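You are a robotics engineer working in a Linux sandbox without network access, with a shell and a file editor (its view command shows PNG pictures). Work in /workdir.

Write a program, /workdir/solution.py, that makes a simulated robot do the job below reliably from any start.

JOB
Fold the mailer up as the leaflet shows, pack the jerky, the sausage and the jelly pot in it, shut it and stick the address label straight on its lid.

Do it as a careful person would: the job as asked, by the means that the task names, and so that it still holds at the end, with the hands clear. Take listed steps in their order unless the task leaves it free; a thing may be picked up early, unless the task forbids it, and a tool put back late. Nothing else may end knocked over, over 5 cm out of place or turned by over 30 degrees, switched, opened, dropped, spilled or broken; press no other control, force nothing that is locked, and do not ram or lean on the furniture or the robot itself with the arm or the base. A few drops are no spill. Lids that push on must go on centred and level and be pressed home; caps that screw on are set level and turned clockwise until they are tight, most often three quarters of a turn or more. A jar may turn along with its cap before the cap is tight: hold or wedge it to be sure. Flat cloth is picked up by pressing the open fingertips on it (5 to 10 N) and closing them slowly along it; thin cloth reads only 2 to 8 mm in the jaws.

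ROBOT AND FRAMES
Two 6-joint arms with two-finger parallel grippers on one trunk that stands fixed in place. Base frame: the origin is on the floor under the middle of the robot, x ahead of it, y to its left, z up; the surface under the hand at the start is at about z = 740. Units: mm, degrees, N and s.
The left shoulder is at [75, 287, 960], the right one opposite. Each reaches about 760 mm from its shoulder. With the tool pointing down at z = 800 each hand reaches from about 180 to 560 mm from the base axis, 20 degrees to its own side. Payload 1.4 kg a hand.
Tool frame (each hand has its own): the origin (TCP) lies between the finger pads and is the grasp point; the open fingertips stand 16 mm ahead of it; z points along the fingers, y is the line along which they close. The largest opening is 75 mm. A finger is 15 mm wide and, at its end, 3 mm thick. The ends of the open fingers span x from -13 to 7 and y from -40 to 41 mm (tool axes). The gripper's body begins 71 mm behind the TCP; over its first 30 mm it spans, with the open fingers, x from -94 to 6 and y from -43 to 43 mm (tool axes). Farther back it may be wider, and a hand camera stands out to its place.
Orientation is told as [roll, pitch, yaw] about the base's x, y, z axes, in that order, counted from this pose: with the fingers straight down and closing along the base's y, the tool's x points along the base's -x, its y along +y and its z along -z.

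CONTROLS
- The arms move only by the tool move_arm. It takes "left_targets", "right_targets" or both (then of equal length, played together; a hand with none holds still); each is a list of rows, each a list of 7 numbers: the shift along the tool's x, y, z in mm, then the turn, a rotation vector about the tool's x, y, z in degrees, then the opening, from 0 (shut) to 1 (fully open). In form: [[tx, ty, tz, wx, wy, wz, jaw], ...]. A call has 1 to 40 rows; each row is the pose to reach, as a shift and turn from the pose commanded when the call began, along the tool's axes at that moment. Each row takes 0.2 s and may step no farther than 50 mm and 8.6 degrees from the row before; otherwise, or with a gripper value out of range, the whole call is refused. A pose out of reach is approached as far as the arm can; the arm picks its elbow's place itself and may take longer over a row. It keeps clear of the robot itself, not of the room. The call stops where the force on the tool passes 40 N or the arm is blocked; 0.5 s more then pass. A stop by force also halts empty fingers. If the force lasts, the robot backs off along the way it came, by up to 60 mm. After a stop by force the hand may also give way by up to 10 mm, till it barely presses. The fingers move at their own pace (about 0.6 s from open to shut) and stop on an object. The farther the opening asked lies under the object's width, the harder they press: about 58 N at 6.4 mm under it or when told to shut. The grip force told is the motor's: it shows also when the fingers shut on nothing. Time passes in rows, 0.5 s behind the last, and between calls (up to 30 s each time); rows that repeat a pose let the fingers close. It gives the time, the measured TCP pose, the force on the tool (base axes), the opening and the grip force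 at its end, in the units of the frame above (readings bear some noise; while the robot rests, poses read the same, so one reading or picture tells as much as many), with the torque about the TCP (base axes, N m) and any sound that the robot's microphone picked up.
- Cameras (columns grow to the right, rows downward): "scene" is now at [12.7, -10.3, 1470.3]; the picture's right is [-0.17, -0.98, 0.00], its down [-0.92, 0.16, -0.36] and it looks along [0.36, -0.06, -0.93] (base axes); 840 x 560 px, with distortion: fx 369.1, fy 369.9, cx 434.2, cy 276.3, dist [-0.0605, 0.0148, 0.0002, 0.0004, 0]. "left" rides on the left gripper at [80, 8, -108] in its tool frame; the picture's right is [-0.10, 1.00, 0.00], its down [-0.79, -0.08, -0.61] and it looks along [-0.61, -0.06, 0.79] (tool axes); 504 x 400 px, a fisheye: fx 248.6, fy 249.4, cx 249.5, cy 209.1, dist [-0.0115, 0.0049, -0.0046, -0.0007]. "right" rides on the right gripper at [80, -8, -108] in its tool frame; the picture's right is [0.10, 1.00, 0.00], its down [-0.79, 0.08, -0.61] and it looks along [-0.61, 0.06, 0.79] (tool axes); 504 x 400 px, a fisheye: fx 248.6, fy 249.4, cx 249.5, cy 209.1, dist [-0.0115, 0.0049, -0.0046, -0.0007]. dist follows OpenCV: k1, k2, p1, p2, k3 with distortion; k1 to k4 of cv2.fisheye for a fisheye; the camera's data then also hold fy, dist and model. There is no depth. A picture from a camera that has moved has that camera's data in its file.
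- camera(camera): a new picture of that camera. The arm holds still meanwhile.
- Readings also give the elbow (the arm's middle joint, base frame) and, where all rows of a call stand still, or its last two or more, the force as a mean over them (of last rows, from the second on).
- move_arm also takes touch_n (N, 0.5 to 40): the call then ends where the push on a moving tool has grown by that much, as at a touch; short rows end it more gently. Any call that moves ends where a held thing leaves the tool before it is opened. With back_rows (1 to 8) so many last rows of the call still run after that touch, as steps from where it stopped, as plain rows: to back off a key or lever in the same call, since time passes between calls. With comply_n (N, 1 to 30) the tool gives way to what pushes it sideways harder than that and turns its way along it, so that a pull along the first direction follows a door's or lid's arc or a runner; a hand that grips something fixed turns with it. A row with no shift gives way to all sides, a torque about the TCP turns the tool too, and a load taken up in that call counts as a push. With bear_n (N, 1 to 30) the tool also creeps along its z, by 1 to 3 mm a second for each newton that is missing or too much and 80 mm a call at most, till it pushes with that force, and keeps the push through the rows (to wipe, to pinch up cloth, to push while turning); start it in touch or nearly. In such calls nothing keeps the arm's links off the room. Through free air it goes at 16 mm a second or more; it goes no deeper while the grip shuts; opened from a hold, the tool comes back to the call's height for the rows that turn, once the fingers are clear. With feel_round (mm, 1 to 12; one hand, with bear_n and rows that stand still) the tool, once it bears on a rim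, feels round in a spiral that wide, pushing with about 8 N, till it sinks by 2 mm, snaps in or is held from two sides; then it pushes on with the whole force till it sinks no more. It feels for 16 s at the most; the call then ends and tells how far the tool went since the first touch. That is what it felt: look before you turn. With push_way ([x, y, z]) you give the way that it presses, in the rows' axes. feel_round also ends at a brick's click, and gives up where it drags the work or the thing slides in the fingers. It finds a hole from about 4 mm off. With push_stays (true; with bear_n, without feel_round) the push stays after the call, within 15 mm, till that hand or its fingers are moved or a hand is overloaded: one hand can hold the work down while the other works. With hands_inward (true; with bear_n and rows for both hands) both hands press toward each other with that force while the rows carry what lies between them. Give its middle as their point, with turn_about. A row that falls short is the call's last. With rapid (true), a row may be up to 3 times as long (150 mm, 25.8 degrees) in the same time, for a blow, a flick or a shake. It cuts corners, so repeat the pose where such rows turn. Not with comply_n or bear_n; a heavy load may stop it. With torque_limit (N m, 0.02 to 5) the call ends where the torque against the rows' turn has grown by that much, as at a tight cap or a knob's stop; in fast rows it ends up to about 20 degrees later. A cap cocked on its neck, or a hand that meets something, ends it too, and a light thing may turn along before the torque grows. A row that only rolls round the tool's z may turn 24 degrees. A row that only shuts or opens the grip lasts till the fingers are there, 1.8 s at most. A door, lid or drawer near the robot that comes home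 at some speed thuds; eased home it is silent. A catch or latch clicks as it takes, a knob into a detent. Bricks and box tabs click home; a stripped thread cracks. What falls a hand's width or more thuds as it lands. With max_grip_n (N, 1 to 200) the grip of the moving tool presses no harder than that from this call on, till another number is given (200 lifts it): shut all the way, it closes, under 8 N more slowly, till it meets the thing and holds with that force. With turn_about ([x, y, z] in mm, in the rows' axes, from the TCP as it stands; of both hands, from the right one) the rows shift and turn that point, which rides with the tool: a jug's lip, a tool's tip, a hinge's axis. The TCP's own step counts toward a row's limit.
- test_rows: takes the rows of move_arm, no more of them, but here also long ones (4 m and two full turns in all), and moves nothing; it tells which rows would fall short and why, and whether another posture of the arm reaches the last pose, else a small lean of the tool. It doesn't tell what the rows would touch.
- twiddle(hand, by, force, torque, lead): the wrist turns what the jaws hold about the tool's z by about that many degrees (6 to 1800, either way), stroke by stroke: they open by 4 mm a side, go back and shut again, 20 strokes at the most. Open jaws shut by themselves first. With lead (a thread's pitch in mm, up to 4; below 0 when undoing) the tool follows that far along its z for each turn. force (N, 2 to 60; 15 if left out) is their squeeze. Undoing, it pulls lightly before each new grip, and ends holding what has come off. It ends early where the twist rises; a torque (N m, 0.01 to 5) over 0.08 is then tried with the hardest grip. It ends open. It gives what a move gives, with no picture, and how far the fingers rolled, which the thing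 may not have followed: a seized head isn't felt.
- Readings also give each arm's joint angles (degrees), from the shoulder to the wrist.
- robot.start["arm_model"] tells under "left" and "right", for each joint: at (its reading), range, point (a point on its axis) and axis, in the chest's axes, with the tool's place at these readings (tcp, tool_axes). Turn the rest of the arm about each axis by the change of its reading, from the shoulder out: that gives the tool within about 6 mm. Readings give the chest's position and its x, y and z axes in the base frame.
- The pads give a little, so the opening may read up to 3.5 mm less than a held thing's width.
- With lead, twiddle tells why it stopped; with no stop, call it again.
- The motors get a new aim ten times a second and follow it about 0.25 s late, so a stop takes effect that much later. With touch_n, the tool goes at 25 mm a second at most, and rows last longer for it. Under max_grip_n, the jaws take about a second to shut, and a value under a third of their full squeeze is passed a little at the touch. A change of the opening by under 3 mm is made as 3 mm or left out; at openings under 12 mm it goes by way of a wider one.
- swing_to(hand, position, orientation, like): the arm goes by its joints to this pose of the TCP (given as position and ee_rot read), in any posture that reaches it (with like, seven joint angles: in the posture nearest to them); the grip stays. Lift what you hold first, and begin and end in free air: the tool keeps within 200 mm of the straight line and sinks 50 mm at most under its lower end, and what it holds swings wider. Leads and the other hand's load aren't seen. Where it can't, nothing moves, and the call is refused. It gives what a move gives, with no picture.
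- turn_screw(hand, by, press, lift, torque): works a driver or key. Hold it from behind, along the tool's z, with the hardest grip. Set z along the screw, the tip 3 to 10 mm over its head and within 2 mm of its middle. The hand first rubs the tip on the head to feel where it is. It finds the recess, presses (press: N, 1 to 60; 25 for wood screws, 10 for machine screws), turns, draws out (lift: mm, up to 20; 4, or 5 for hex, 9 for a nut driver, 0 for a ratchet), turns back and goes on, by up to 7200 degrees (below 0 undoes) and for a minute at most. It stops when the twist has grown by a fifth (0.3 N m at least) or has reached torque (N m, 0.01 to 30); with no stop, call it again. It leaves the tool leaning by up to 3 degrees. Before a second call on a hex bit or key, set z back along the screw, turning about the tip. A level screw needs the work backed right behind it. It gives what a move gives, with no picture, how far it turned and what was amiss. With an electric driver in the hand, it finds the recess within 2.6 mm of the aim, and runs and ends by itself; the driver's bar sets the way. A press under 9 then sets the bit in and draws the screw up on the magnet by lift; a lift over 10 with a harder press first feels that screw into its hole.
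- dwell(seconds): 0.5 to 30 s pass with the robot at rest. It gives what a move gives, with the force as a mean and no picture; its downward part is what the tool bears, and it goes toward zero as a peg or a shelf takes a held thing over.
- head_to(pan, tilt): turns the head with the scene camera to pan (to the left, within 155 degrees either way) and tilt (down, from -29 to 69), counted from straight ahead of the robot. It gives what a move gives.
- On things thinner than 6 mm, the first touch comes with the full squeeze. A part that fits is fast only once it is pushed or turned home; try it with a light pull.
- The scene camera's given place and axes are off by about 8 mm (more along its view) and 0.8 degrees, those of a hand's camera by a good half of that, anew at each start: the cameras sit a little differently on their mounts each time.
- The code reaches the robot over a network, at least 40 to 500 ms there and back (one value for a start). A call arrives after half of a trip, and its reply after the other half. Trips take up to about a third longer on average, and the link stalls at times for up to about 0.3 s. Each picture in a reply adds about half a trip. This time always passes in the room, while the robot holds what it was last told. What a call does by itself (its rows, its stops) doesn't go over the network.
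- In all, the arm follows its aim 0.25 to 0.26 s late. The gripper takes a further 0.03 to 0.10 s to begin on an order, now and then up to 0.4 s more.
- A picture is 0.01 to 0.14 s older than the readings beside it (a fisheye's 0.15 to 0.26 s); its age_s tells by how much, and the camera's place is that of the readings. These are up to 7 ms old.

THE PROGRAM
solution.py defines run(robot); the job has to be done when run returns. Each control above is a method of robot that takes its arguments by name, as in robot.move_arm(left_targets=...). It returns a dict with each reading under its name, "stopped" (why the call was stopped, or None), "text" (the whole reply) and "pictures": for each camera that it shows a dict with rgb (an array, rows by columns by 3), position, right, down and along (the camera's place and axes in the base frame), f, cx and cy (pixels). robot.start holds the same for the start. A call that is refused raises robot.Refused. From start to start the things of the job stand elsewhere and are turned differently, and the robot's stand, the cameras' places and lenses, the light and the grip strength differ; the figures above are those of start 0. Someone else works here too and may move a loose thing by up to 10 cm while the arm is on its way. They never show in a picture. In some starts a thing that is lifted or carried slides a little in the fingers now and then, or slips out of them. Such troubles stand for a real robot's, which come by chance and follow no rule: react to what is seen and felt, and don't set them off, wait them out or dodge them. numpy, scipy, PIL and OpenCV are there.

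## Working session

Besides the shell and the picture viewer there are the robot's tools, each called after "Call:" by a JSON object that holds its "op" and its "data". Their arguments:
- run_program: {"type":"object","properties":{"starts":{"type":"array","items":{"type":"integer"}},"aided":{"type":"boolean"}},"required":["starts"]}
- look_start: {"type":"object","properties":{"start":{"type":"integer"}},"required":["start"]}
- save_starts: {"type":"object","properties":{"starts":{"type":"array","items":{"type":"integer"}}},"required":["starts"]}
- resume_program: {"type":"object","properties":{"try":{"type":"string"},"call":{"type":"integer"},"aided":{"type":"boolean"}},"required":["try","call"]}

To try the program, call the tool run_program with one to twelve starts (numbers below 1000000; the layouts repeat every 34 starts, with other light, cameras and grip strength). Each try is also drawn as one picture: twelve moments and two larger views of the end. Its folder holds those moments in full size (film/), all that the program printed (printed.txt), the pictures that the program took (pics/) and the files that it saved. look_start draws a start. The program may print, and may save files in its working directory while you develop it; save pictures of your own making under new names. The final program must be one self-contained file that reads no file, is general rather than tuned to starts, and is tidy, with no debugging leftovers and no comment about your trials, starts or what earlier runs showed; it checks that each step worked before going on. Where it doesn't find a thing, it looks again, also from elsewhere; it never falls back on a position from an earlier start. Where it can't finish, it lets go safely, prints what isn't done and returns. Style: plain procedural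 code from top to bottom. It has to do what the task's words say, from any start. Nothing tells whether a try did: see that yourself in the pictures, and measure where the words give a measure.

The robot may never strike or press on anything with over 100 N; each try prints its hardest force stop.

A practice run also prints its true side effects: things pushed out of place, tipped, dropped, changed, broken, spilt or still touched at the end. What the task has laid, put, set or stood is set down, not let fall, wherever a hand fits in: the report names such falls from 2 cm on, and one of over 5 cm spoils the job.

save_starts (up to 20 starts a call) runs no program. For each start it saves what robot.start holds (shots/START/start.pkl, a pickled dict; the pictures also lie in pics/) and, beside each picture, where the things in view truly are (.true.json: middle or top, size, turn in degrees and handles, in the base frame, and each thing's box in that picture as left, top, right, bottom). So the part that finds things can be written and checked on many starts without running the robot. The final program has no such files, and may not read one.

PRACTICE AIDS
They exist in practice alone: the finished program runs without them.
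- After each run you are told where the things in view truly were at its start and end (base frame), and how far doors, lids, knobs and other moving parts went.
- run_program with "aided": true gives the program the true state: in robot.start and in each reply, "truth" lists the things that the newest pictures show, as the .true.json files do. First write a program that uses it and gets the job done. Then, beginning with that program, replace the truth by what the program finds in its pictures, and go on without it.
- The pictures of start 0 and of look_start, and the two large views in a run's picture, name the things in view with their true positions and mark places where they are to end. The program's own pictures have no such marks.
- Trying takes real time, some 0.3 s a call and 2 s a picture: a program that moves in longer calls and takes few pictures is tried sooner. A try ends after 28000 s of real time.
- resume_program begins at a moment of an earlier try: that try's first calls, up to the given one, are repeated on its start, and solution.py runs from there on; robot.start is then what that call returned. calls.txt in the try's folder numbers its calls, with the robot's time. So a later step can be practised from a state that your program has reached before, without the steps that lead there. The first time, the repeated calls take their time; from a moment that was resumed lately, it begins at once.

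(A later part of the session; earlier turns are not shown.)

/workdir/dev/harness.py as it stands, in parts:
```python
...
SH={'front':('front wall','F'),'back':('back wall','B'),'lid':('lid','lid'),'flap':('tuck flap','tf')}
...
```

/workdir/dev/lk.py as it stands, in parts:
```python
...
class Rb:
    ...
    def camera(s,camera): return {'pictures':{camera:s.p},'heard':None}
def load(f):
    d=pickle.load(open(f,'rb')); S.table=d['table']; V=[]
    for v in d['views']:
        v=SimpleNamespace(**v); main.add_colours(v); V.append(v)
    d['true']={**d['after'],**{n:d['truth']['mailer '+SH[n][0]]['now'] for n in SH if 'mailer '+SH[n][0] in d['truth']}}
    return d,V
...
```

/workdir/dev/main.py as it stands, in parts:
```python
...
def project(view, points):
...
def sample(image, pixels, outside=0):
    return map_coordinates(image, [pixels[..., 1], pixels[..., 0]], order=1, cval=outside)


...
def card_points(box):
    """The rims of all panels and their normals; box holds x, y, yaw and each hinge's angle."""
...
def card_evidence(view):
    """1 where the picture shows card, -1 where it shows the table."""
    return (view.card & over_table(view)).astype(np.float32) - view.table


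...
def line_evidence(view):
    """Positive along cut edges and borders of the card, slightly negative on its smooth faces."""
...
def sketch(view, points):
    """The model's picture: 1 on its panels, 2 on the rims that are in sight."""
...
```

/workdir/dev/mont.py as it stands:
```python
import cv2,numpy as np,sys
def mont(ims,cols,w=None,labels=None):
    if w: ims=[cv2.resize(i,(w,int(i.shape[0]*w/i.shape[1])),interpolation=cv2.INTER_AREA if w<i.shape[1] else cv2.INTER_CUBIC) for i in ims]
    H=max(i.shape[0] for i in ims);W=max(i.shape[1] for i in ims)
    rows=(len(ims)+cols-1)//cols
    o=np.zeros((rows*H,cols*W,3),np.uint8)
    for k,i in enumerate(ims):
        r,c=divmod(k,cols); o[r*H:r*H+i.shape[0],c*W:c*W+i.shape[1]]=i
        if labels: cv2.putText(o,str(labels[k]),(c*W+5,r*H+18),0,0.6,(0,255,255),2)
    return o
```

```bash
cd /workdir; for s in 7 9 12; do echo "##### $s"; sed -n '/== 9 /,/== 10 /p' runs/109_start$s/log.txt | cut -c1-200 | tail -22; done; for s in 12 25; do echo "#### $s";  sed -n '/== 10 /,$p' runs/109_start$s/log.txt | grep " M[0-9]\|==\|LOOK\|reach" | cut -c1-200; done
```

```text
##### 7
== 9 locking the left side call 501 t912 real 1374
  519 hook:1279 lo=5 lt=4 li=3 l[-243  -6  21]g0
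  520 hook:1280 lo=-0 lt=1 li=1 l[-255  -8  20]g0
  533 hook:1285 lo=5 lt=4 li=4 l[-241  -6  21]g0
  534 hook:1286 lo=12 lt=10 li=10 l[-232  -6  51]g0
  535 raise_side:1478 lo=86 lt=7 li=6 l[-101  -9 119]g0
  538 LOOK raise_side:1480 d0.000 0.5s err -4.2,-4.9,-1.0 lfe=88/93 lo=85/86 lt=11/6 li=2/6 rt=90/86 ri=90/94
  539 roll_over:1501 lbe=90 lo=90 l[-121  2 105]g75
  540 roll_over:1502 lt=98 li=12 l[-90 -10 61]g72
  541 lock_side:1528 li=59 l[-91 21 29]g28
  542 lock_side:1530 lfe=91 r[ 41 -15  7]g0 right hand out of reach, approached as far as the arm can:row 4 (row 4: the arm would meet the other arm; short by 13.0 mm and 2.0 degrees)
  544 lock_side:1532 li=61 l[-90 27 21]g29
  545 lock_side:1533 M388,-27,0 y-91 t0 lfe=90 lt=71 li=110 l[-91 30 21]g8
  548 lock_side:1539 B=89 lt=81 li=100 l[-92 36 22]g9 heard:click, click
  550 lock_side:1541 lt=91 li=89 l[-89 33 18]g20
  554 fold_side:1583 M376,-111,0 y-66 t0 r[326 -31 225]g75
  560 LOOK fold_side:1586 d0.000 1.2s err -4.8,-5.0,-0.7 li=92/89 rt=90/86 ri=90/94
== 10 packing the sausage call 560 t1006 real 1529
##### 9
== 9 locking the left side call 450 t774 real 1222
  466 hook:1279 lo=5 lt=3 li=3 l[-241  -7  18]g0
  467 hook:1280 lo=0 lt=1 li=1 l[-254 -10  18]g0
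  479 hook:1285 lo=6 lt=4 li=4 l[-238  -7  20]g0
  480 hook:1286 lo=12 lt=10 li=9 l[-229  -7  49]g0
  481 raise_side:1478 lo=86 lt=7 li=6 l[-100 -10 117]g0
  484 LOOK raise_side:1480 d0.010 0.5s err -7.9,-3.1,0.1 lfe=84/89 lbe=83/87 lo=87/86 lt=-0/6 li=12/6 ri=90/87
  485 roll_over:1501 lo=90 l[-118  -1 103]g75
  486 roll_over:1502 lbe=89 lo=88 lt=97 li=12 l[-86 -10 60]g72
  487 lock_side:1528 lo=90 lt=99 li=58 l[-88 19 26]g29
  488 lock_side:1530  r[ 42 -11  9]g0 right hand out of reach, approached as far as the arm can:row 5 (row 5: the arm would meet the other arm; short by 4.0 mm and 1.0 degrees)
  490 lock_side:1532 M393,46,0 y-90 t0 li=61 l[-87 27 18]g29
  491 lock_side:1533 M397,37,0 y-90 t0 lt=73 li=107 l[-88 31 19]g8
  492 lock_side:1536 lt=80 li=99 l[-89 28 15]g15 heard:click, click
  493 lock_side:1537 B=89 lt=91 li=89 l[-88 35 18]g15
  500 fold_side:1583 M389,-60,0 y-64 t0 lid=-14 r[395 -33 228]g75
  506 LOOK fold_side:1586 d0.000 2.3s err -7.2,-4.1,-0.1 lo=98/90 li=92/88 ri=90/87
== 10 packing the sausage call 506 t857 real 1371
##### 12
== 9 locking the left side call 465 t871 real 1284
  484 hook:1279 lo=6 lt=4 li=3 l[-244  -8  21]g0
  485 hook:1280 lo=0 lt=0 li=1 l[-256  -8  22]g0
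  502 hook:1285 lo=5 lt=4 li=4 l[-242  -9  22]g0
  503 hook:1286 lo=12 lt=11 li=10 l[-232  -9  52]g0
  504 raise_side:1478 lo=86 lt=7 li=6 l[-102 -11 120]g0
  507 LOOK raise_side:1480 d0.000 0.6s err -0.6,1.9,-0.2 lfe=85/90 lbe=86/91 lo=85/86 lt=8/6 li=5/6 rt=90/94 ri=90/86
  508 roll_over:1501 lo=90 l[-121  0 104]g75
  509 roll_over:1502 lt=99 li=12 l[-90 -11 60]g72
  510 lock_side:1528 li=57 l[-89 21 28]g30
  511 lock_side:1530  r[ 45 -16  8]g0 right hand out of reach, approached as far as the arm can:row 4 (row 4: the arm would meet the other arm; short by 7.0 mm and 1.0 degrees)
  513 lock_side:1532 li=61 l[-89 27 19]g30
  514 lock_side:1533 M384,-38,1 y-91 t0 lt=73 li=108 l[-90 29 19]g8
  515 lock_side:1536 lt=80 li=100 l[-91 27 17]g14
  516 lock_side:1537 lt=90 li=89 l[-91 36 21]g14 heard:click, click
  523 fold_side:1583 M376,-110,0 y-70 t0 B=90 lid=-10 r[321 -29 224]g75
  529 LOOK fold_side:1586 d0.000 1.3s err -0.2,1.2,-0.2 lbe=86/90 lo=95/90 rt=90/94 ri=90/86
== 10 packing the sausage call 529 t972 real 1448
#### 12
== 10 packing the sausage call 529 t972 real 1448
  537 put_in:1623 M376,-115,0 y-70 t0 sausa252,55,133 y110 t1 l[-192 -61 126]g35
  542 push_sausage:1613 M378,-114,0 y-70 t0 sausa413,-92,21 y108 t0 l[ 1 21 23]g0
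  550 LOOK pack:1653 d0.000 0.1s err 1.2,1.0,-0.2 rt=90/94 ri=90/86
== 11 packing the jerky call 550 t1016 real 1489
  568 LOOK pack:1653 d0.000 0.1s err 0.1,1.0,0.5 rt=90/94 ri=90/86
== 12 packing the jelly pot call 568 t1057 real 1534
  586 LOOK pack:1653 d0.000 0.1s err 0.1,1.1,0.5 rt=90/94 ri=90/86
== 13 folding in the wings of the lid call 586 t1091 real 1573
  591 crease_wings:1709 M376,-110,1 y-73 t0 lid=-8 lw=2 rw=7 l[-127  80 141]g2 r[126 65 144]g2
  593 crease_wings:1713 M379,-108,1 y-70 t0 lw=113 rw=64 l[-81 47 146]g2 r[102 45 149]g2
  595 crease_wings:1713 M381,-109,0 y-71 t0 lw=68 rw=115 l[-106  49 147]g2 r[ 71 46 149]g2
  597 crease_wings:1715 M382,-111,0 y-70 t0 lw=65 rw=64 l[-106  48 147]g2 r[106 47 148]g2
  607 LOOK look_at_lid:1683 d0.000 2.1s err -0.0,1.0,0.3 lid=-7/-10 rt=90/94 ri=90/86
== 14 folding in the tuck flap call 607 t1134 real 1664
  610 bend_flap:1739 M386,-108,0 y-72 t0 tf=9 rt=94 l[-14 94 219]g8
  611 bend_flap:1740 M391,-107,0 y-71 t0 lid=-9 tf=18 l[-14 92 219]g2
  612 bend_flap:1741 M403,-110,1 y-70 t0 lid=-17 tf=103 l[-11 92 188]g2
  623 LOOK look_at_lid:1683 d0.000 2.2s err -0.2,0.3,0.2 lid=-13/-14 tf=57/58 rt=90/94 ri=90/86
== 15 shutting the lid call 623 t1172 real 1716
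  627 enter_wings:1776 M400,-112,0 y-71 t0 lid=44 lw=105 rw=107 l[-79 -1 106]g41 r[ 79  0 103]g42
  628 enter_wings:1779 M398,-113,0 y-71 t0 lid=59 lw=96 rw=103 l[-89 -6 94]g28 r[88 -6 92]g28
  637 LOOK look_at_lid:1683 d0.000 2.2s err -0.5,0.2,-0.1 B=88/91 lid=41/35 tf=52/57 rt=90/94 ri=90/86
  640 tuck_flap:1808 M395,-113,0 y-73 t0 r[91 72 2]g0
  641 tuck_flap:1811  l[ 30  5 210]g75 left hand out of reach, approached as far as the arm can:row 19 (row 19: the arm would meet the other arm; short by 11.0 mm and 1.0 degrees)
  643 tuck_flap:1811  l[ 32  5 212]g75 left hand out of reach, approached as far as the arm can:row 1 (row 1: the arm would meet the other arm; short by 4.0 mm and 0.0 degrees)
  645 tuck_flap:1811  l[ 32  5 212]g75 left hand out of reach, approached as far as the arm can:row 2 (row 2: the arm would meet the other arm; short by 36.0 mm and 2.0 degrees)
  647 tuck_flap:1811  l[ 31  5 213]g75 left hand out of reach, approached as far as the arm can:row 2 (row 2: the arm would meet the other arm; short by 17.0 mm and 2.0 degrees)
FAILURE the left hand could not get there: out of reach
#### 25
== 10 packing the sausage call 495 t1014 real 1476
  508 push_sausage:1613 M382,-106,0 y-73 t0 sausa416,-97,21 y105 t1 l[ 0 23 22]g0
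  516 LOOK pack:1653 d0.003 0.1s err 7.6,-0.1,0.2 
== 11 packing the jerky call 516 t1066 real 1528
  540 put_in:1631 M380,-106,0 y-72 t0 F=87 jerky371,-114,13 y-73 t0 l[ 2 -10 22]g60
  547 LOOK pack:1653 d0.002 0.1s err 7.6,0.3,-0.2 
== 12 packing the jelly pot call 547 t1131 real 1602
  555 put_in:1623 M376,-109,0 y-70 t0 lid=-3 jelly264,54,129 y128 t1 l[-190 -59 126]g45
  565 LOOK pack:1653 d0.000 0.1s err 7.3,-0.5,0.3 lid=-0/-3
== 13 folding in the wings of the lid call 565 t1168 real 1643
  572 crease_wings:1713 M378,-107,1 y-69 t0 lw=111 rw=66 l[-80 46 149]g2 r[104 46 148]g2
  574 crease_wings:1713 M380,-107,1 y-70 t0 lw=67 rw=117 l[-106  50 148]g2 r[ 73 48 148]g2
  577 crease_wings:1716 M380,-109,0 y-69 t0 lw=62 l[-106  48 148]g40 r[107 46 148]g40
  586 LOOK look_at_lid:1683 d0.004 2.1s err 7.7,-0.5,-0.1 lid=-7/-10
== 14 folding in the tuck flap call 586 t1217 real 1735
  589 bend_flap:1739 M388,-103,0 y-72 t0 lid=-4 tf=5 l[-13 90 218]g8 STOP stopped in row 2 (left hand): the held thing left the tool; the commanded pose is now the measured one
  592 bend_flap:1740 M392,-103,1 y-71 t0 tf=14 l[-13 92 217]g2
  593 bend_flap:1741 M408,-104,1 y-70 t0 lid=-10 tf=97 l[ -9 93 189]g2
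  606 LOOK look_at_lid:1683 d0.000 2.1s err 6.9,-0.8,-0.1 tf=47/53
== 15 shutting the lid call 606 t1264 real 1803
  610 enter_wings:1776 M403,-106,0 y-71 t0 lid=44 lw=103 rw=110 l[-79  0 107]g43 r[ 79  0 103]g42
  613 enter_wings:1781 M401,-107,0 y-71 t0 lid=38 lw=88 rw=88 l[-158  14 147]g60 r[159 13 148]g60
  620 LOOK look_at_lid:1683 d0.000 2.1s err 7.3,-1.0,-0.0 lid=43/38 tf=49/53 rw=91/88
  623 tuck_flap:1808 M399,-106,0 y-72 t0 r[92 71 2]g0
  624 tuck_flap:1811  l[ 25 10 212]g75 left hand out of reach, approached as far as the arm can:row 19 (row 19: the arm would meet the other arm; short by 22.0 mm and 1.0 degrees)
  626 tuck_flap:1811  l[ 25 10 212]g75 left hand out of reach, approached as far as the arm can:row 2 (row 2: the arm would meet the other arm; short by 18.0 mm and 2.0 degrees)
  628 tuck_flap:1811  l[ 25 10 212]g75 left hand out of reach, approached as far as the arm can:row 2 (row 2: the arm would meet the other arm; short by 23.0 mm and 2.0 degrees)
  630 tuck_flap:1811  l[ 25 10 212]g75 left hand out of reach, approached as far as the arm can:row 2 (row 2: the arm would meet the other arm; short by 18.0 mm and 2.0 degrees)
FAILURE the left hand could not get there: out of reach
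```

```bash
cd /workdir; grep -H "other arm\|robot's body\|STOP" runs/107_start*/log.txt runs/109_start*/log.txt | grep -v "left the tool" | sed 's/out of reach, approached as far as the arm can//; s/runs.//; s/.log.txt//' | cut -c1-210
```

```text
107_start0:  105 drag_blank:1153 M314,-30,1 y-82 t0 l[-170 122  8]g0 r[41 19 6]g0 STOP stopped in row 13 (right hand): the force on the tool passed its limit at 40 N (the readings are from aft
107_start10:  107 drag_blank:1153 M438,88,0 y77 t0 l[238 237  4]g0 r[30 73 8]g0 left hand :row 21 (row 21: the arm would meet the robot's body; short by 4.0 mm and 1.0 degrees)
107_start10:  115 drag_blank:1148  l[ 80 230  1]g0 r[-124  28  6]g0 left hand :row 7 (row 7: the arm would meet the robot's body; short by 7.0 mm and 1.0 degrees)
107_start10:  116 drag_blank:1153  l[ 79 228  5]g0 r[-126  30  12]g0 STOP stopped in row 4 (left hand): the force on the tool passed its limit at 47 N (the readings are from after
107_start13:  79 set_aside:1047  l[-446 -241  37]g72 STOP stopped in row 4 (left hand): the arm was blocked; the commanded pose is now the measured one
107_start13:  397 lock_side:1503  l[-41 -13  7]g0 left hand :row 4 (row 4: the arm would meet the other arm; short by 17.0 mm and 3.0 degrees)
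107_start13:  602 pick:991  l[-513  72  26]g75 STOP stopped in row 4 (left hand): the arm was blocked; the commanded pose is now the measured one
107_start13:  607 pick:982  l[-513  74  88]g75 STOP stopped in row 3 (left hand): the arm was blocked; the commanded pose is now the measured one
107_start18:  146 drag_blank:1153 M380,-34,1 y-3 t0 l[-116 252  2]g0 r[101 -87  9]g0 STOP stopped in row 17 (left hand): the force on the tool passed its limit at 40 N (the readings are from afte
107_start30:  73 pick:991  l[ -70 -252  48]g68 left hand :row 1 (row 1: the arm would meet the robot's body; short by 4.0 mm and 0.0 degrees)
107_start30:  81 pick:989  l[ -68 -250  62]g68 left hand :row 3 (row 3: the arm would meet the robot's body; short by 8.0 mm and 0.0 degrees)
107_start30:  83 pick:991  l[ -68 -250  62]g68 left hand :row 1 (row 1: the arm would meet the robot's body; short by 9.0 mm and 0.0 degrees)
107_start30:  91 pick:989  l[ -71 -254  63]g68 left hand :row 3 (row 3: the arm would meet the robot's body; short by 8.0 mm and 0.0 degrees)
107_start30:  93 pick:991  l[ -72 -254  62]g68 left hand :row 1 (row 1: the arm would meet the robot's body; short by 11.0 mm and 0.0 degrees)
107_start30:  101 pick:989  l[ -72 -252  60]g68 left hand :row 3 (row 3: the arm would meet the robot's body; short by 5.0 mm and 0.0 degrees)
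107_start30:  103 pick:991  l[ -72 -252  60]g68 left hand :row 1 (row 1: the arm would meet the robot's body; short by 12.0 mm and 0.0 degrees)
107_start30:  111 pick:989  l[ -71 -251  60]g68 left hand :row 3 (row 3: the arm would meet the robot's body; short by 7.0 mm and 0.0 degrees)
107_start30:  113 pick:991  l[ -71 -251  60]g68 left hand :row 1 (row 1: the arm would meet the robot's body; short by 12.0 mm and 0.0 degrees)
109_start10:  104 drag_blank:1180 M437,88,0 y77 t0 l[236 239  3]g0 r[30 73 8]g0 left hand :row 21 (row 21: the arm would meet the robot's body; short by 4.0 mm and 1.0 degrees)
109_start10:  112 drag_blank:1175  l[ 81 228  1]g0 r[-125  28  6]g0 left hand :row 7 (row 7: the arm would meet the robot's body; short by 4.0 mm and 1.0 degrees)
109_start10:  113 drag_blank:1180  l[ 80 228  4]g0 r[-128  31  11]g0 STOP stopped in row 3 (left hand): the force on the tool passed its limit at 44 N (the readings are from after
109_start12:  511 lock_side:1530  r[ 45 -16  8]g0 right hand :row 4 (row 4: the arm would meet the other arm; short by 7.0 mm and 1.0 degrees)
109_start12:  641 tuck_flap:1811  l[ 30  5 210]g75 left hand :row 19 (row 19: the arm would meet the other arm; short by 11.0 mm and 1.0 degrees)
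109_start12:  643 tuck_flap:1811  l[ 32  5 212]g75 left hand :row 1 (row 1: the arm would meet the other arm; short by 4.0 mm and 0.0 degrees)
109_start12:  645 tuck_flap:1811  l[ 32  5 212]g75 left hand :row 2 (row 2: the arm would meet the other arm; short by 36.0 mm and 2.0 degrees)
109_start12:  647 tuck_flap:1811  l[ 31  5 213]g75 left hand :row 2 (row 2: the arm would meet the other arm; short by 17.0 mm and 2.0 degrees)
109_start19:  128 drag_blank:1180 M386,-26,1 y-5 t0 l[-137 251  2]g0 r[ -16 -108  7]g0 STOP stopped in row 22 (left hand): the force on the tool passed its limit at 40 N (the readings are from afte
109_start25:  115 drag_blank:1180 M388,-23,1 y-3 t0 l[-116 264  1]g0 r[101 -76  7]g0 STOP stopped in row 19 (left hand): the force on the tool passed its limit at 45 N (the readings are from afte
109_start25:  378 lock_side:1530  l[-47 -18 11]g0 left hand :row 6 (row 6: the arm would meet the other arm; short by 11.0 mm and 0.0 degrees)
109_start25:  477 lock_side:1530 lfe=90 r[ 47 -16  8]g0 right hand :row 5 (row 5: the arm would meet the other arm; short by 18.0 mm and 0.0 degrees)
109_start25:  624 tuck_flap:1811  l[ 25 10 212]g75 left hand :row 19 (row 19: the arm would meet the other arm; short by 22.0 mm and 1.0 degrees)
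109_start25:  626 tuck_flap:1811  l[ 25 10 212]g75 left hand :row 2 (row 2: the arm would meet the other arm; short by 18.0 mm and 2.0 degrees)
109_start25:  628 tuck_flap:1811  l[ 25 10 212]g75 left hand :row 2 (row 2: the arm would meet the other arm; short by 23.0 mm and 2.0 degrees)
109_start25:  630 tuck_flap:1811  l[ 25 10 212]g75 left hand :row 2 (row 2: the arm would meet the other arm; short by 18.0 mm and 2.0 degrees)
109_start3:  99 set_aside:1070 jelly485,442,67 y62 t0 l[-156 672  63]g46 STOP stopped in row 4 (left hand): the force on the tool passed its limit at 40 N (the readings are from after
109_start3:  126 drag_blank:1180 M397,-17,1 y-8 t0 l[-183 220  0]g0 r[ 65 -92  5]g0 left hand :row 23 (row 23: the arm would meet the robot's body; short by 11.0 mm and 2.0 degrees)
109_start3:  135 drag_blank:1180  l[-143 267  -2]g0 r[ 97 -88  4]g0 left hand :row 11 (row 11: the arm would meet the robot's body; short by 4.0 mm and 0.0 degrees)
109_start3:  144 drag_blank:1180  l[-149 251  -3]g0 r[ 55 -122  1]g0 left hand :row 9 (row 9: the arm would meet the robot's body; short by 4.0 mm and 0.0 degrees)
109_start3:  153 drag_blank:1180 M397,-20,1 y-8 t0 l[-135 250  1]g0 r[ 30 -135  4]g0 STOP stopped in row 10 (right hand): the arm was blocked (hand on something outside); the commanded pose is no
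109_start3:  171 drag_blank:1180 M389,-26,1 y-6 t0 l[-98 266  2]g0 r[ 55 -104  6]g0 STOP stopped in row 15 (left hand): the force on the tool passed its limit at 46 N (the readings are from afte
109_start30:  393 lock_side:1530  l[-42 -16  5]g0 left hand :row 3 (row 3: the arm would meet the other arm; short by 13.0 mm and 2.0 degrees)
109_start30:  600 lock_side:1530  r[ 43 -15  7]g0 right hand :row 4 (row 4: the arm would meet the other arm; short by 13.0 mm and 2.0 degrees)
109_start30:  628 put_in:1629 M448,-288,6 y-26 t5 lid=7 lw=2 sausa383,-128,74 y110 t24 l[21 -2 76]g36 STOP stopped in row 5 (left hand): the force on the tool passed its limit at 40 N (the readings are from aft
109_start30:  742 tuck_flap:1818  l[-68 -23 108]g72 STOP stopped in row 23 (left hand): the arm was blocked (hand on something outside); the commanded pose is now
109_start30:  745 tuck_flap:1820  l[-61 -29 149]g72 left hand :row 6 (row 6: the arm would meet the other arm; short by 3.0 mm and 1.0 degrees)
109_start30:  781 take_label:1964  r[-457 -297 139]g45 right hand :row 2 (row 2: the arm would meet the robot's body; short by 19.0 mm and 0.0 degrees)
109_start30:  785 take_label:1974  r[-457 -297 138]g45 right hand :row 1 (row 1: the arm would meet the robot's body; short by 8.0 mm and 0.0 degrees)
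109_start30:  787 take_label:1975  r[-458 -294 135]g45 right hand :row 2 (row 2: the arm would meet the robot's body; short by 7.0 mm and 0.0 degrees)
109_start30:  794 take_label:1964  r[-456 -295 139]g45 right hand :row 2 (row 2: the arm would meet the robot's body; short by 21.0 mm and 0.0 degrees)
109_start30:  798 take_label:1974  r[-456 -295 139]g45 right hand :row 1 (row 1: the arm would meet the robot's body; short by 10.0 mm and 0.0 degrees)
109_start30:  807 take_label:1964  r[-455 -294 140]g45 right hand :row 2 (row 2: the arm would meet the robot's body; short by 23.0 mm and 0.0 degrees)
109_start30:  811 take_label:1974  r[-455 -292 138]g45 right hand :row 1 (row 1: the arm would meet the robot's body; short by 8.0 mm and 0.0 degrees)
109_start30:  820 take_label:1964  r[-455 -294 139]g45 right hand :row 2 (row 2: the arm would meet the robot's body; short by 22.0 mm and 0.0 degrees)
109_start30:  824 take_label:1974  r[-456 -293 138]g45 right hand :row 1 (row 1: the arm would meet the robot's body; short by 8.0 mm and 0.0 degrees)
109_start7:  410 lock_side:1530  l[-42 -15  6]g0 left hand :row 5 (row 5: the arm would meet the other arm; short by 15.0 mm and 3.0 degrees)
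109_start7:  542 lock_side:1530 lfe=91 r[ 41 -15  7]g0 right hand :row 4 (row 4: the arm would meet the other arm; short by 13.0 mm and 2.0 degrees)
109_start7:  594 put_in:1635 jerky410,-333,10 y-77 t180 l[-112 -52 121]g61 left hand :row 8 (row 8: the arm would meet the other arm; short by 16.0 mm and 3.0 degrees)
109_start7:  621 crease_wings:1705  r[-84 176 192]g75 STOP stopped in row 28 (right hand): the force on the tool passed its limit at 40 N (the readings are from aft
109_start7:  622 crease_wings:1705  l[-40 106 99]g75 STOP stopped in row 17 (left hand): the arm was blocked (hand on the other arm); the commanded pose is now the
109_start9:  488 lock_side:1530  r[ 42 -11  9]g0 right hand :row 5 (row 5: the arm would meet the other arm; short by 4.0 mm and 1.0 degrees)
109_start9:  566 put_in:1635  l[ -2 -27 107]g55 left hand :row 3 (row 3: the arm would meet the other arm; short by 18.0 mm and 1.0 degrees)
109_start9:  596 crease_wings:1705  r[-36 -84 181]g75 right hand :row 23 (row 23: the arm would meet the other arm; short by 15.0 mm and 5.0 degrees)
109_start9:  598 crease_wings:1705  r[-34 -84 187]g75 right hand :row 2 (row 2: the arm would meet the other arm; short by 12.0 mm and 0.0 degrees)
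109_start9:  600 crease_wings:1705  r[-34 -84 187]g75 right hand :row 2 (row 2: the arm would meet the other arm; short by 16.0 mm and 5.0 degrees)
109_start9:  602 crease_wings:1705  r[-34 -83 197]g75 right hand :row 2 (row 2: the arm would meet the other arm; short by 8.0 mm and 0.0 degrees)
```

```bash
cd /workdir/dev; cat lk.py; cat t15.py | head -40; python lk.py 109_start19 463 e 2>&1 | tail -3; grep -H "LOOK fold_ears" ../runs/109_start*/log.txt | sed 's/..runs.//; s/.log.txt//' | cut -c1-170
```

```text
#!/usr/bin/env python3
"""lk.py run call [t|e|n] [zoom] : montage of a dumped look with model overlay (truth angles / estimate / none)"""
import sys,glob,pickle; sys.path.insert(0,'/workdir/dev')
from harness import *
from mont import mont
class Rb:
    Refused=KeyError
    def camera(s,camera): return {'pictures':{camera:s.p},'heard':None}
def load(f):
    d=pickle.load(open(f,'rb')); S.table=d['table']; V=[]
    for v in d['views']:
        v=SimpleNamespace(**v); main.add_colours(v); V.append(v)
    d['true']={**d['after'],**{n:d['truth']['mailer '+SH[n][0]]['now'] for n in SH if 'mailer '+SH[n][0] in d['truth']}}
    return d,V
def show(v,box,r=230):
    S.box=box; im=overlay(v) if box.get('draw',1) else overlay(v,False); c=project(v,box_point(0,0,30))*2
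    r=r if v.camera=='scene' else int(r*1.6)
    x,y=np.clip(c,r,np.array(im.shape[1::-1])-r).astype(int); im=im[max(0,y-r):y+r,max(0,x-r):x+r]
    return im if v.camera=='scene' else im[::-1,::-1]
if __name__=='__main__':
    ims=[]; mode=sys.argv[3] if len(sys.argv)>3 else 't'
    for c in sys.argv[2].split(','):
        d,V=load(glob.glob(f'/workdir/runs/{sys.argv[1]}*/look{int(c):04d}.pkl')[0])
        ims+=[show(v,{**(d['true'] if mode=='t' else d['after']),'draw':mode!='n'},int(sys.argv[4]) if len(sys.argv)>4 else 230) for v in V]
    cv2.imwrite('/workdir/dev/a.png',mont([np.ascontiguousarray(i) for i in ims],3,560,['']*len(ims)))
import sys,glob,pickle,time; sys.path.insert(0,'/workdir/dev')
from lk import *
import harness
for f in sorted(glob.glob(f'/workdir/runs/{sys.argv[1]}/look*.pkl')):
    d,V=load(f)
    if not d['k'] or len(sys.argv)>2 and f[-8:-4].lstrip('0') not in sys.argv[2].split(','): continue
    it=iter(V); main.take_picture=lambda c:next(it); S.box=dict(d['before']); k=dict(d['k'])
    for n in list(k):
        if 'ear' in n: v=k.pop(n); k[n]=(v[0],-50,140)
    t0=time.time(); harness._look(*d['a'],**k); T=d['true']; m=d['truth']['mailer']
    print(f[14:-4].replace('start','').replace('look',''),f"d{disagreement(V[0]):.3f} {time.time()-t0:.1f}s {S.box['x']-m['centre'][0]:.1f},{S.box['y']-m['centre'][1]:.1f},{wrap(S.box['yaw']-m['yaw']):.1f}",' '.join(f"{SH[n][1]}={S.box[n]:.0f}/{T[n]:.0f}"+'!'*int(abs(S.box[n]-T[n])>5) for n in SH if abs(S.box[n]-T[n])>5 or n.replace(' ','_') in k))
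.109_start0:  327 LOOK fold_ears:1570 d0.016 1.0s err 5.3,-1.0,0.1 F=83/83 B=66/67 rfe=86/90 rbe=85/87
.109_start0:  449 LOOK fold_ears:1570 d0.005 0.7s err 4.6,-1.3,0.2 lfe=85/88 lbe=93/95 rt=90/94 ri=90/85
.109_start10:  355 LOOK fold_ears:1570 d0.011 1.0s err -4.1,0.6,0.6 F=83/84 lid=-27/-33 rfe=92/89 rbe=86/90
.109_start10:  485 LOOK fold_ears:1570 d0.021 0.8s err -3.6,-0.1,0.7 lfe=79/90 lbe=88/91 rt=90/94 ri=90/85
.109_start12:  329 LOOK fold_ears:1570 d0.000 1.0s err 0.5,1.9,0.0 F=81/82 lid=-26/-30 rfe=87/90 rbe=84/86
.109_start12:  465 LOOK fold_ears:1570 d0.000 0.8s err 0.7,1.8,0.2 lfe=85/90 lbe=86/91 rt=90/94 ri=90/86
.109_start18:  374 LOOK fold_ears:1570 d0.000 1.1s err 7.9,4.1,0.2 F=82/83 B=67/68 rfe=88/91 rbe=85/86
.109_start18:  498 LOOK fold_ears:1570 d0.006 0.7s err 8.5,5.0,1.2 lfe=88/91 lbe=86/86 rt=90/94 ri=90/85
.109_start19:  342 LOOK fold_ears:1570 d0.005 1.0s err 1.0,-2.0,0.2 F=81/82 rfe=86/88 rbe=85/86
.109_start19:  463 LOOK fold_ears:1570 d0.011 0.8s err 1.7,-1.3,-0.5 lfe=52/92 lbe=86/86 rt=90/94 ri=90/86
.109_start19:  480 LOOK fold_ears:1570 d0.018 0.9s err 1.2,-0.9,-0.6 lfe=47/92 rt=90/94 ri=90/86
.109_start19:  497 LOOK fold_ears:1570 d0.016 0.7s err 1.1,-0.8,-0.7 lfe=49/92 rt=90/94 ri=90/86
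.109_start19:  514 LOOK fold_ears:1570 d0.018 0.8s err 0.9,-0.8,-0.7 lfe=45/92 rt=90/94 ri=90/86
.109_start2:  346 LOOK fold_ears:1570 d0.006 1.0s err -1.5,-1.2,0.0 F=83/83 lid=-26/-30 rfe=87/90 rbe=84/86
.109_start2:  476 LOOK fold_ears:1570 d0.022 0.9s err -0.9,-1.7,0.2 lfe=85/90 lbe=88/92 rt=90/94 ri=90/85
.109_start25:  320 LOOK fold_ears:1570 d0.004 1.0s err 7.7,-0.3,0.2 F=80/82 rfe=88/91 rbe=87/88
.109_start25:  439 LOOK fold_ears:1570 d0.015 0.8s err 8.7,0.0,0.5 lfe=85/92 lbe=88/88
.109_start3:  382 LOOK fold_ears:1570 d0.004 1.0s err 1.8,-1.0,0.4 F=82/83 rfe=85/89 rbe=85/87
.109_start3:  568 LOOK fold_ears:1570 d0.020 0.8s err 3.1,-1.1,0.2 lfe=53/91 lbe=85/86 rt=90/94 ri=90/86
.109_start3:  585 LOOK fold_ears:1570 d0.021 0.7s err 2.6,-0.6,0.1 lfe=75/91 rt=90/94 ri=90/86
.109_start3:  601 LOOK fold_ears:1570 d0.021 0.7s err 2.8,-0.3,0.1 lfe=75/91 rt=90/94 ri=90/86
.109_start3:  617 LOOK fold_ears:1570 d0.021 0.8s err 2.9,-0.3,0.1 lfe=88/91 rt=90/94 ri=90/86
.109_start30:  330 LOOK fold_ears:1570 d0.007 1.0s err -7.4,0.4,0.2 F=81/81 B=61/61 rfe=92/90 rbe=87/89
.109_start30:  541 LOOK fold_ears:1570 d0.001 0.8s err -6.8,-0.5,-0.1 lfe=56/93 lbe=87/89 rt=90/85 ri=90/94
.109_start30:  558 LOOK fold_ears:1570 d0.001 0.7s err -5.9,-0.5,-0.0 lfe=80/93 rt=90/85 ri=90/94
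.109_start31:  373 LOOK fold_ears:1570 d0.000 1.0s err -0.9,2.1,-0.2 F=82/83 rfe=90/90 rbe=85/87
.109_start31:  507 LOOK fold_ears:1570 d0.000 0.8s err -1.6,1.5,-0.4 lfe=84/90 lbe=86/89 rt=90/95 ri=90/85
.109_start7:  351 LOOK fold_ears:1570 d0.000 1.0s err -3.7,-4.6,-0.6 F=81/82 B=60/61 rfe=90/92 rbe=83/84
.109_start7:  484 LOOK fold_ears:1570 d0.000 0.8s err -3.2,-4.4,-0.7 lfe=53/92 lbe=83/87 rt=90/86 ri=90/94
.109_start7:  501 LOOK fold_ears:1570 d0.000 0.8s err -2.7,-3.6,-0.8 lfe=88/93 lbe=84/86 rt=90/86 ri=90/94
.109_start9:  309 LOOK fold_ears:1570 d0.013 1.1s err -5.5,-3.7,0.3 F=83/82 rfe=91/89 rbe=85/91
.109_start9:  450 LOOK fold_ears:1570 d0.009 0.7s err -6.5,-4.6,0.3 lfe=84/89 lbe=83/87 ri=90/87
```

View /workdir/dev/a.png

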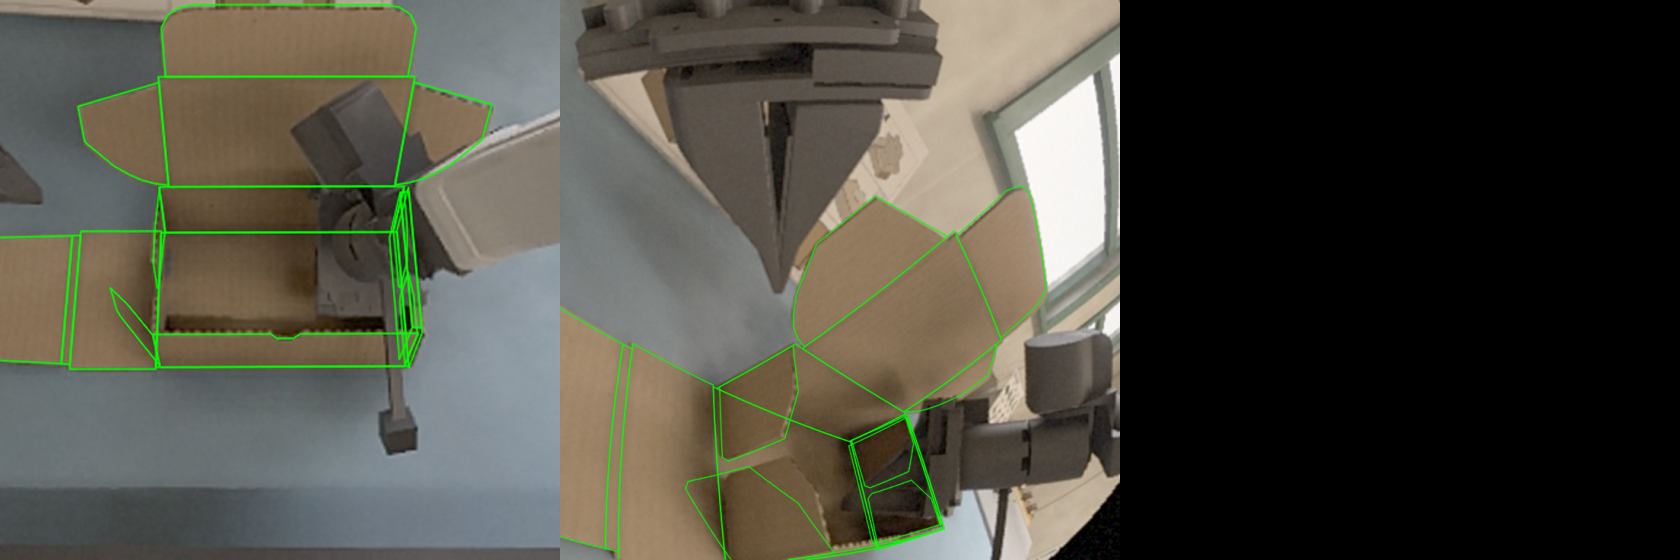

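```bash
cd /workdir/dev; cat > t51.py <<'E'
import sys,glob,pickle,time; sys.path.insert(0,'/workdir/dev')
from lk import *
for run,c in (('109_start19',463),('109_start19',480),('109_start3',568),('109_start30',541),('109_start7',484),('109_start12',465)):
    d,V=load(f'/workdir/runs/{run}/look{c:04d}.pkl'); S.box=dict(d['after']); print(run,c,'true',d['true']['left front ear'],'est',round(d['after']['left front ear']))
    A=np.arange(30,111,5.)
    for v in V:
        card,lines=card_evidence(v),LINE_WEIGHT*line_evidence(v); o=[]
        for a in A:
            im=sketch(v,card_points({**S.box,'left front ear':a})[0]); o.append((card[im>0].sum()*.3,lines[im==2].sum()))
        o=np.array(o); o-=o[12]
        print(' ',v.camera[:2],'card',o[:,0].round().astype(int)); print(' ',v.camera[:2],'line',o[:,1].round().astype(int))
print(A)
E
python t51.py
```

```text
109_start19 463 true 91.5 est 52
  sc card [0 0 0 0 0 0 0 0 0 0 0 0 0 0 0 0 0]
  sc line [ 57  62  69 107 123 128 120  86  59  33  20   5   0  -1  14  -8 -13]
  le card [0 0 0 0 0 0 0 0 0 0 0 0 0 0 0 0 0]
  le line [ -52   -8   34   31   45   48  -23  -93  -80  -28   24   82    0  -77 -124 -128 -130]
109_start19 480 true 91.5 est 47
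  sc card [0 0 0 0 0 0 0 0 0 0 0 0 0 0 0 0 0]
  sc line [ 17  25  51  82 107 121 140 129 101  61  64  21   0 -37 -36 -58 -64]
  le card [0 0 0 0 0 0 0 0 0 0 0 0 0 0 0 0 0]
  le line [ 30  62  81 129 116  42 -19 -43 -68 -21  28  46   0   0  10   3   2]
109_start3 568 true 91.3 est 53
  sc card [0 0 0 0 0 0 0 0 0 0 0 0 0 0 0 0 0]
  sc line [ 32  54  72  80 111 144 166 160 115  72  43   3   0   0  -3 -31 -38]
  le card [0 0 0 0 0 0 0 0 0 0 0 0 0 0 0 0 0]
  le line [-242 -198 -156  -37   38    4  -84 -205 -208 -161  -59   55    0 -135 -269 -290 -279]
109_start30 541 true 92.6 est 56
  sc card [0 0 0 0 0 0 0 0 0 0 0 0 0 0 0 0 0]
  sc line [ -3  12  40  65  97 131 168 155 130  93  87  51   0 -14 -17 -49 -50]
  le card [0 0 0 0 0 0 0 0 0 0 0 0 0 0 0 0 0]
  le line [-162 -119  -80  -32    3   22  -40  -66  -89  -74  -10   48    0  -91 -170 -193 -191]
109_start7 484 true 92.4 est 53
  sc card [0 0 0 0 0 0 0 0 0 0 0 0 0 0 0 0 0]
  sc line [ 17  28  41  59  90 128 143 116  86  52  58  21   0  -2  -1 -12  -7]
  le card [0 0 0 0 0 0 0 0 0 0 0 0 0 0 0 0 0]
  le line [-222 -185 -151  -89   26   25  -53 -186 -230 -207  -82   22    0 -126 -243 -259 -257]
109_start12 465 true 89.7 est 85
  sc card [0 0 0 0 0 0 0 0 0 0 0 0 0 0 0 0 0]
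  sc line [ 12  27  49  79  99 131 151 124  77  28  34  14   0   1   6 -13 -24]
  le card [0 0 0 0 0 0 0 0 0 0 0 0 0 0 0 0 0]
  le line [-405 -390 -367 -296 -136 -118 -104 -211 -233 -212  -93   38    0 -166 -258 -277 -319]
[ 30.  35.  40.  45.  50.  55.  60.  65.  70.  75.  80.  85.  90.  95. 100. 105. 110.]
```

```bash
cd /workdir/dev; cat > t52.py <<'E'
import sys,glob,pickle,time; sys.path.insert(0,'/workdir/dev')
from lk import *
OUT=[]
A=np.arange(-40,121,2.)
for f in sorted(glob.glob('/workdir/runs/1*/look*.pkl')+glob.glob('/workdir/runs/099*/look*.pkl')):
    d=pickle.load(open(f,'rb'))
    ears=[k for k in d['k'] if 'ear' in k and d['k'][k][0]==85 and len(d['a'])==1]
    if not ears: continue
    d,V=load(f); S.box=dict(d['after']); L=[line_evidence(v) for v in V]
    for n in ears:
        if 'mailer '+SH[n][0] not in d['truth']: continue
        i=list(PANELS).index(n); flat=RIMS[n]; keep=(np.abs(flat[:,0])>104)&(np.abs(flat[:,1])>100)
        P=np.array([np.split(card_points({**S.box,n:a})[0],RIM_ENDS)[i] for a in A])
        E=[sample(l,project(v,P)) for v,l in zip(V,L)]
        OUT.append((f[14:],n,d['true'][n],d['after'][n],flat,E))
pickle.dump((A,OUT),open('ears.pkl','wb')); print(len(OUT))
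E
python t52.py; cat > t53.py <<'E'
import pickle,numpy as np
A,OUT=pickle.load(open('ears.pkl','rb'))
for nm,sel in (('top',lambda f:(np.abs(f[:,0])>104)&(np.abs(f[:,1])>100)),('top+end',lambda f:(np.abs(f[:,0])>104)&(np.abs(f[:,1])>66)),('all',lambda f:(np.abs(f[:,0])>104))):
  for w in ((1,0),(0,1),(1,1)):
    err=[];bad=[]
    for f,n,t,e,flat,E in OUT:
        k=sel(flat); s=w[0]*E[0][:,k].mean(1)+w[1]*E[1][:,k].mean(1)-.001*np.abs(A-88); a=A[s.argmax()]; err.append(a-t)
        if abs(a-t)>9: bad.append(f'{f[:11]}:{n[0]}{n.split()[1][0]} {a:.0f}/{t:.0f}')
    print(nm,w,np.percentile(err,[5,50,95]).round(),len(bad),*bad[:8])
print(sorted(round(o[2]) for o in OUT if o[2]<82))
print('old',sum(abs(o[3]-o[2])>9 for o in OUT))
E
python t53.py
```

```text
182
top (1, 0) [-4.  0. 46.] 20 099_start1/:lb 96/86 099_start17:rb 32/49 099_start17:rb 96/49 099_start17:rb 88/49 099_start17:lb 104/-14 099_start17:lf -24/-12 099_start17:lb 104/-14 099_start17:lf 88/-12
top (0, 1) [-110.   -4.    5.] 70 099_start1/:rb 48/88 099_start1/:lf -4/78 099_start1/:lb 38/86 099_start1/:lf -24/80 099_start1/:lb 50/69 099_start13:rf 2/89 099_start13:lf -6/82 099_start17:rf -2/90
top (1, 1) [-18.  -2.  44.] 27 099_start17:rb 22/49 099_start17:rb 70/49 099_start17:rb 94/49 099_start17:lf 88/-12 099_start17:lb 38/-14 099_start17:lf 88/-12 099_start17:lb -40/-14 099_start17:lf 88/-12
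top+end (1, 0) [-5.  0. 36.] 16 099_start1/:lb 96/86 099_start17:rb 32/49 099_start17:rb 98/49 099_start17:rb 88/49 099_start17:lb 18/-14 099_start17:lb 20/-14 099_start17:lf 88/-12 099_start17:lb 22/-14
top+end (0, 1) [-49.  -3.  24.] 52 099_start1/:lb 38/86 099_start1/:lb 50/69 099_start17:rf -2/90 099_start17:rb 22/49 099_start17:rb 70/49 099_start17:lf 84/-12 099_start17:lb 114/-14 099_start17:lf 82/-12
top+end (1, 1) [-16.  -1.  20.] 21 099_start17:rb 22/49 099_start17:rb 70/49 099_start17:rb 92/49 099_start17:lb 22/-14 099_start17:lf 82/-12 099_start17:lb 20/-14 099_start17:lf 86/-12 099_start17:lb -40/-14
all (1, 0) [-12.   0.  38.] 25 099_start17:rb 30/49 099_start17:rb 98/49 099_start17:rb 88/49 099_start17:lf 92/-12 099_start17:lb 16/-14 099_start17:lf 88/-12 099_start17:lb 12/-14 099_start17:lf 88/-12
all (0, 1) [-90.  -4.   4.] 71 099_start1/:lb 38/86 099_start1/:lb 48/69 099_start1/:lf -2/80 099_start1/:lb 38/87 099_start13:lb 42/88 099_start17:rf -2/90 099_start17:rb 22/49 099_start17:rb 70/49
all (1, 1) [-16.  -1.  10.] 22 099_start17:rb 22/49 099_start17:rb 70/49 099_start17:rb 90/49 099_start17:lb 8/-14 099_start17:lf -2/-12 099_start17:lb 12/-14 099_start17:lb 10/-14 099_start17:lb 12/-14
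[-14, -14, -14, -14, -12, -12, -12, -12, -1, -1, -1, -1, 2, 3, 4, 4, 49, 49, 49, 49, 66, 69, 69, 69, 69, 71, 72, 74, 75, 78, 78, 79, 80, 80, 80, 80, 80, 80, 80, 81, 81, 81, 81, 81, 82, 82, 82, 82, 82, 82, 82, 82]
old 27
```

```bash
cd /workdir/dev; cat > t53.py <<'E'
import pickle,numpy as np
A,OUT=pickle.load(open('ears.pkl','rb'))
for nm,sel in (('top',lambda f:(np.abs(f[:,0])>104)&(np.abs(f[:,1])>100)),('top+end',lambda f:(np.abs(f[:,0])>104)&(np.abs(f[:,1])>66))):
  for w in ((1,0),(1,.3),(1,.6)):
    err=[];bad=[];low=[]
    for f,n,t,e,flat,E in OUT:
        if '099_start17' in f: continue
        k=sel(flat); s=w[0]*E[0][:,k].mean(1)+w[1]*E[1][:,k].mean(1)-.001*np.abs(A-88)-9*(A<30); a=A[s.argmax()] if e>25 else e; err.append(a-t)
        if abs(a-t)>6: bad.append(f'{f[:11]}:{n[0]}{n.split()[1][0]} {a:.0f}/{t:.0f}')
        elif t<78: low.append(f'{a:.0f}/{t:.0f}')
    print(nm,w,np.percentile(err,[5,50,95]).round(),len(bad),*bad[:12],'|',*low)
print([(round(o[3]),round(o[2])) for o in OUT if o[2]<78])
E
python t53.py
```

```text
top (1, 0) [-4.  0.  7.] 16 099_start1/:lb 96/86 099_start1/:lf 88/80 099_start2/:lf 90/82 099_start25:lb 92/85 107_start10:lb 108/69 107_start10:lf 72/88 107_start13:lf 88/75 107_start17:lb 94/88 107_start25:lb 92/83 107_start31:rb 88/49 107_start31:lb -19/-1 107_start31:lb -18/-1 | 78/78 70/69 74/74 68/69 68/69 72/72 72/71 68/66 6/2 7/3 7/4 7/4
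top (1, 0.3) [-17.  -1.   2.] 17 099_start2/:lf 76/82 107_start10:lf 66/80 107_start10:lf 72/88 107_start31:rb 88/49 107_start31:lb -19/-1 107_start31:lb -18/-1 107_start31:lb -19/-1 107_start31:lb -20/-1 109_start10:lf 82/90 109_start19:lf 76/92 109_start19:lf 76/92 109_start19:lf 74/92 | 78/78 70/69 74/74 68/69 66/69 68/69 74/75 72/72 70/71 66/66 6/2 7/3 7/4 7/4
top (1, 0.6) [-17.  -1.   3.] 18 099_start2/:lf 76/82 107_start10:lf 64/80 107_start10:lf 70/82 107_start10:lf 72/88 107_start31:rb 86/49 107_start31:lb -19/-1 107_start31:lb -18/-1 107_start31:lb -19/-1 107_start31:lb -20/-1 109_start10:lf 82/90 109_start19:lf 76/92 109_start19:lf 76/92 | 78/78 68/69 74/74 68/69 66/69 68/69 74/75 72/72 70/71 66/66 6/2 7/3 7/4 7/4
top+end (1, 0) [-7. -0.  5.] 13 099_start1/:lb 96/86 099_start1/:lf 86/80 107_start10:lf 66/80 107_start17:lb 94/88 107_start31:rb 88/49 107_start31:lb -19/-1 107_start31:lb -18/-1 107_start31:lb -19/-1 107_start31:lb -20/-1 107_start9/:lf 70/79 109_start10:lf 78/90 109_start31:lf 82/90 | 78/78 70/69 74/74 68/69 68/69 70/69 74/75 72/72 72/71 68/66 6/2 7/3 7/4 7/4
top+end (1, 0.3) [-16.  -1.   3.] 16 107_start10:lf 64/80 107_start31:rb 88/49 107_start31:lb -19/-1 107_start31:lb -18/-1 107_start31:lb -19/-1 107_start31:lb -20/-1 107_start9/:lf 72/79 109_start10:lf 82/90 109_start19:lf 76/92 109_start19:lf 76/92 109_start25:lf 84/92 109_start3/:lf 72/91 | 78/78 70/69 74/74 68/69 66/69 70/69 74/75 72/72 72/71 68/66 6/2 7/3 7/4 7/4
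top+end (1, 0.6) [-16.  -1.   3.] 19 107_start10:lf 64/80 107_start10:lf 72/88 107_start31:rb 88/49 107_start31:lb -19/-1 107_start31:lb -18/-1 107_start31:lb -19/-1 107_start31:lb -20/-1 109_start10:lf 82/90 109_start19:lf 76/92 109_start19:lf 76/92 109_start2/:lf 84/90 109_start25:lf 84/92 | 78/78 68/69 74/74 68/69 66/69 70/69 74/75 72/72 72/71 66/66 6/2 7/3 7/4 7/4
[(73, 78), (71, 69), (24, 49), (70, 49), (92, 49), (84, -12), (-18, -14), (83, -12), (-20, -14), (83, -12), (-20, -14), (83, -12), (-21, -14), (71, 74), (69, 69), (69, 69), (71, 69), (73, 75), (71, 72), (70, 71), (69, 66), (49, 49), (-19, -1), (-18, -1), (-19, -1), (-20, -1), (6, 2), (7, 3), (7, 4), (7, 4)]
```

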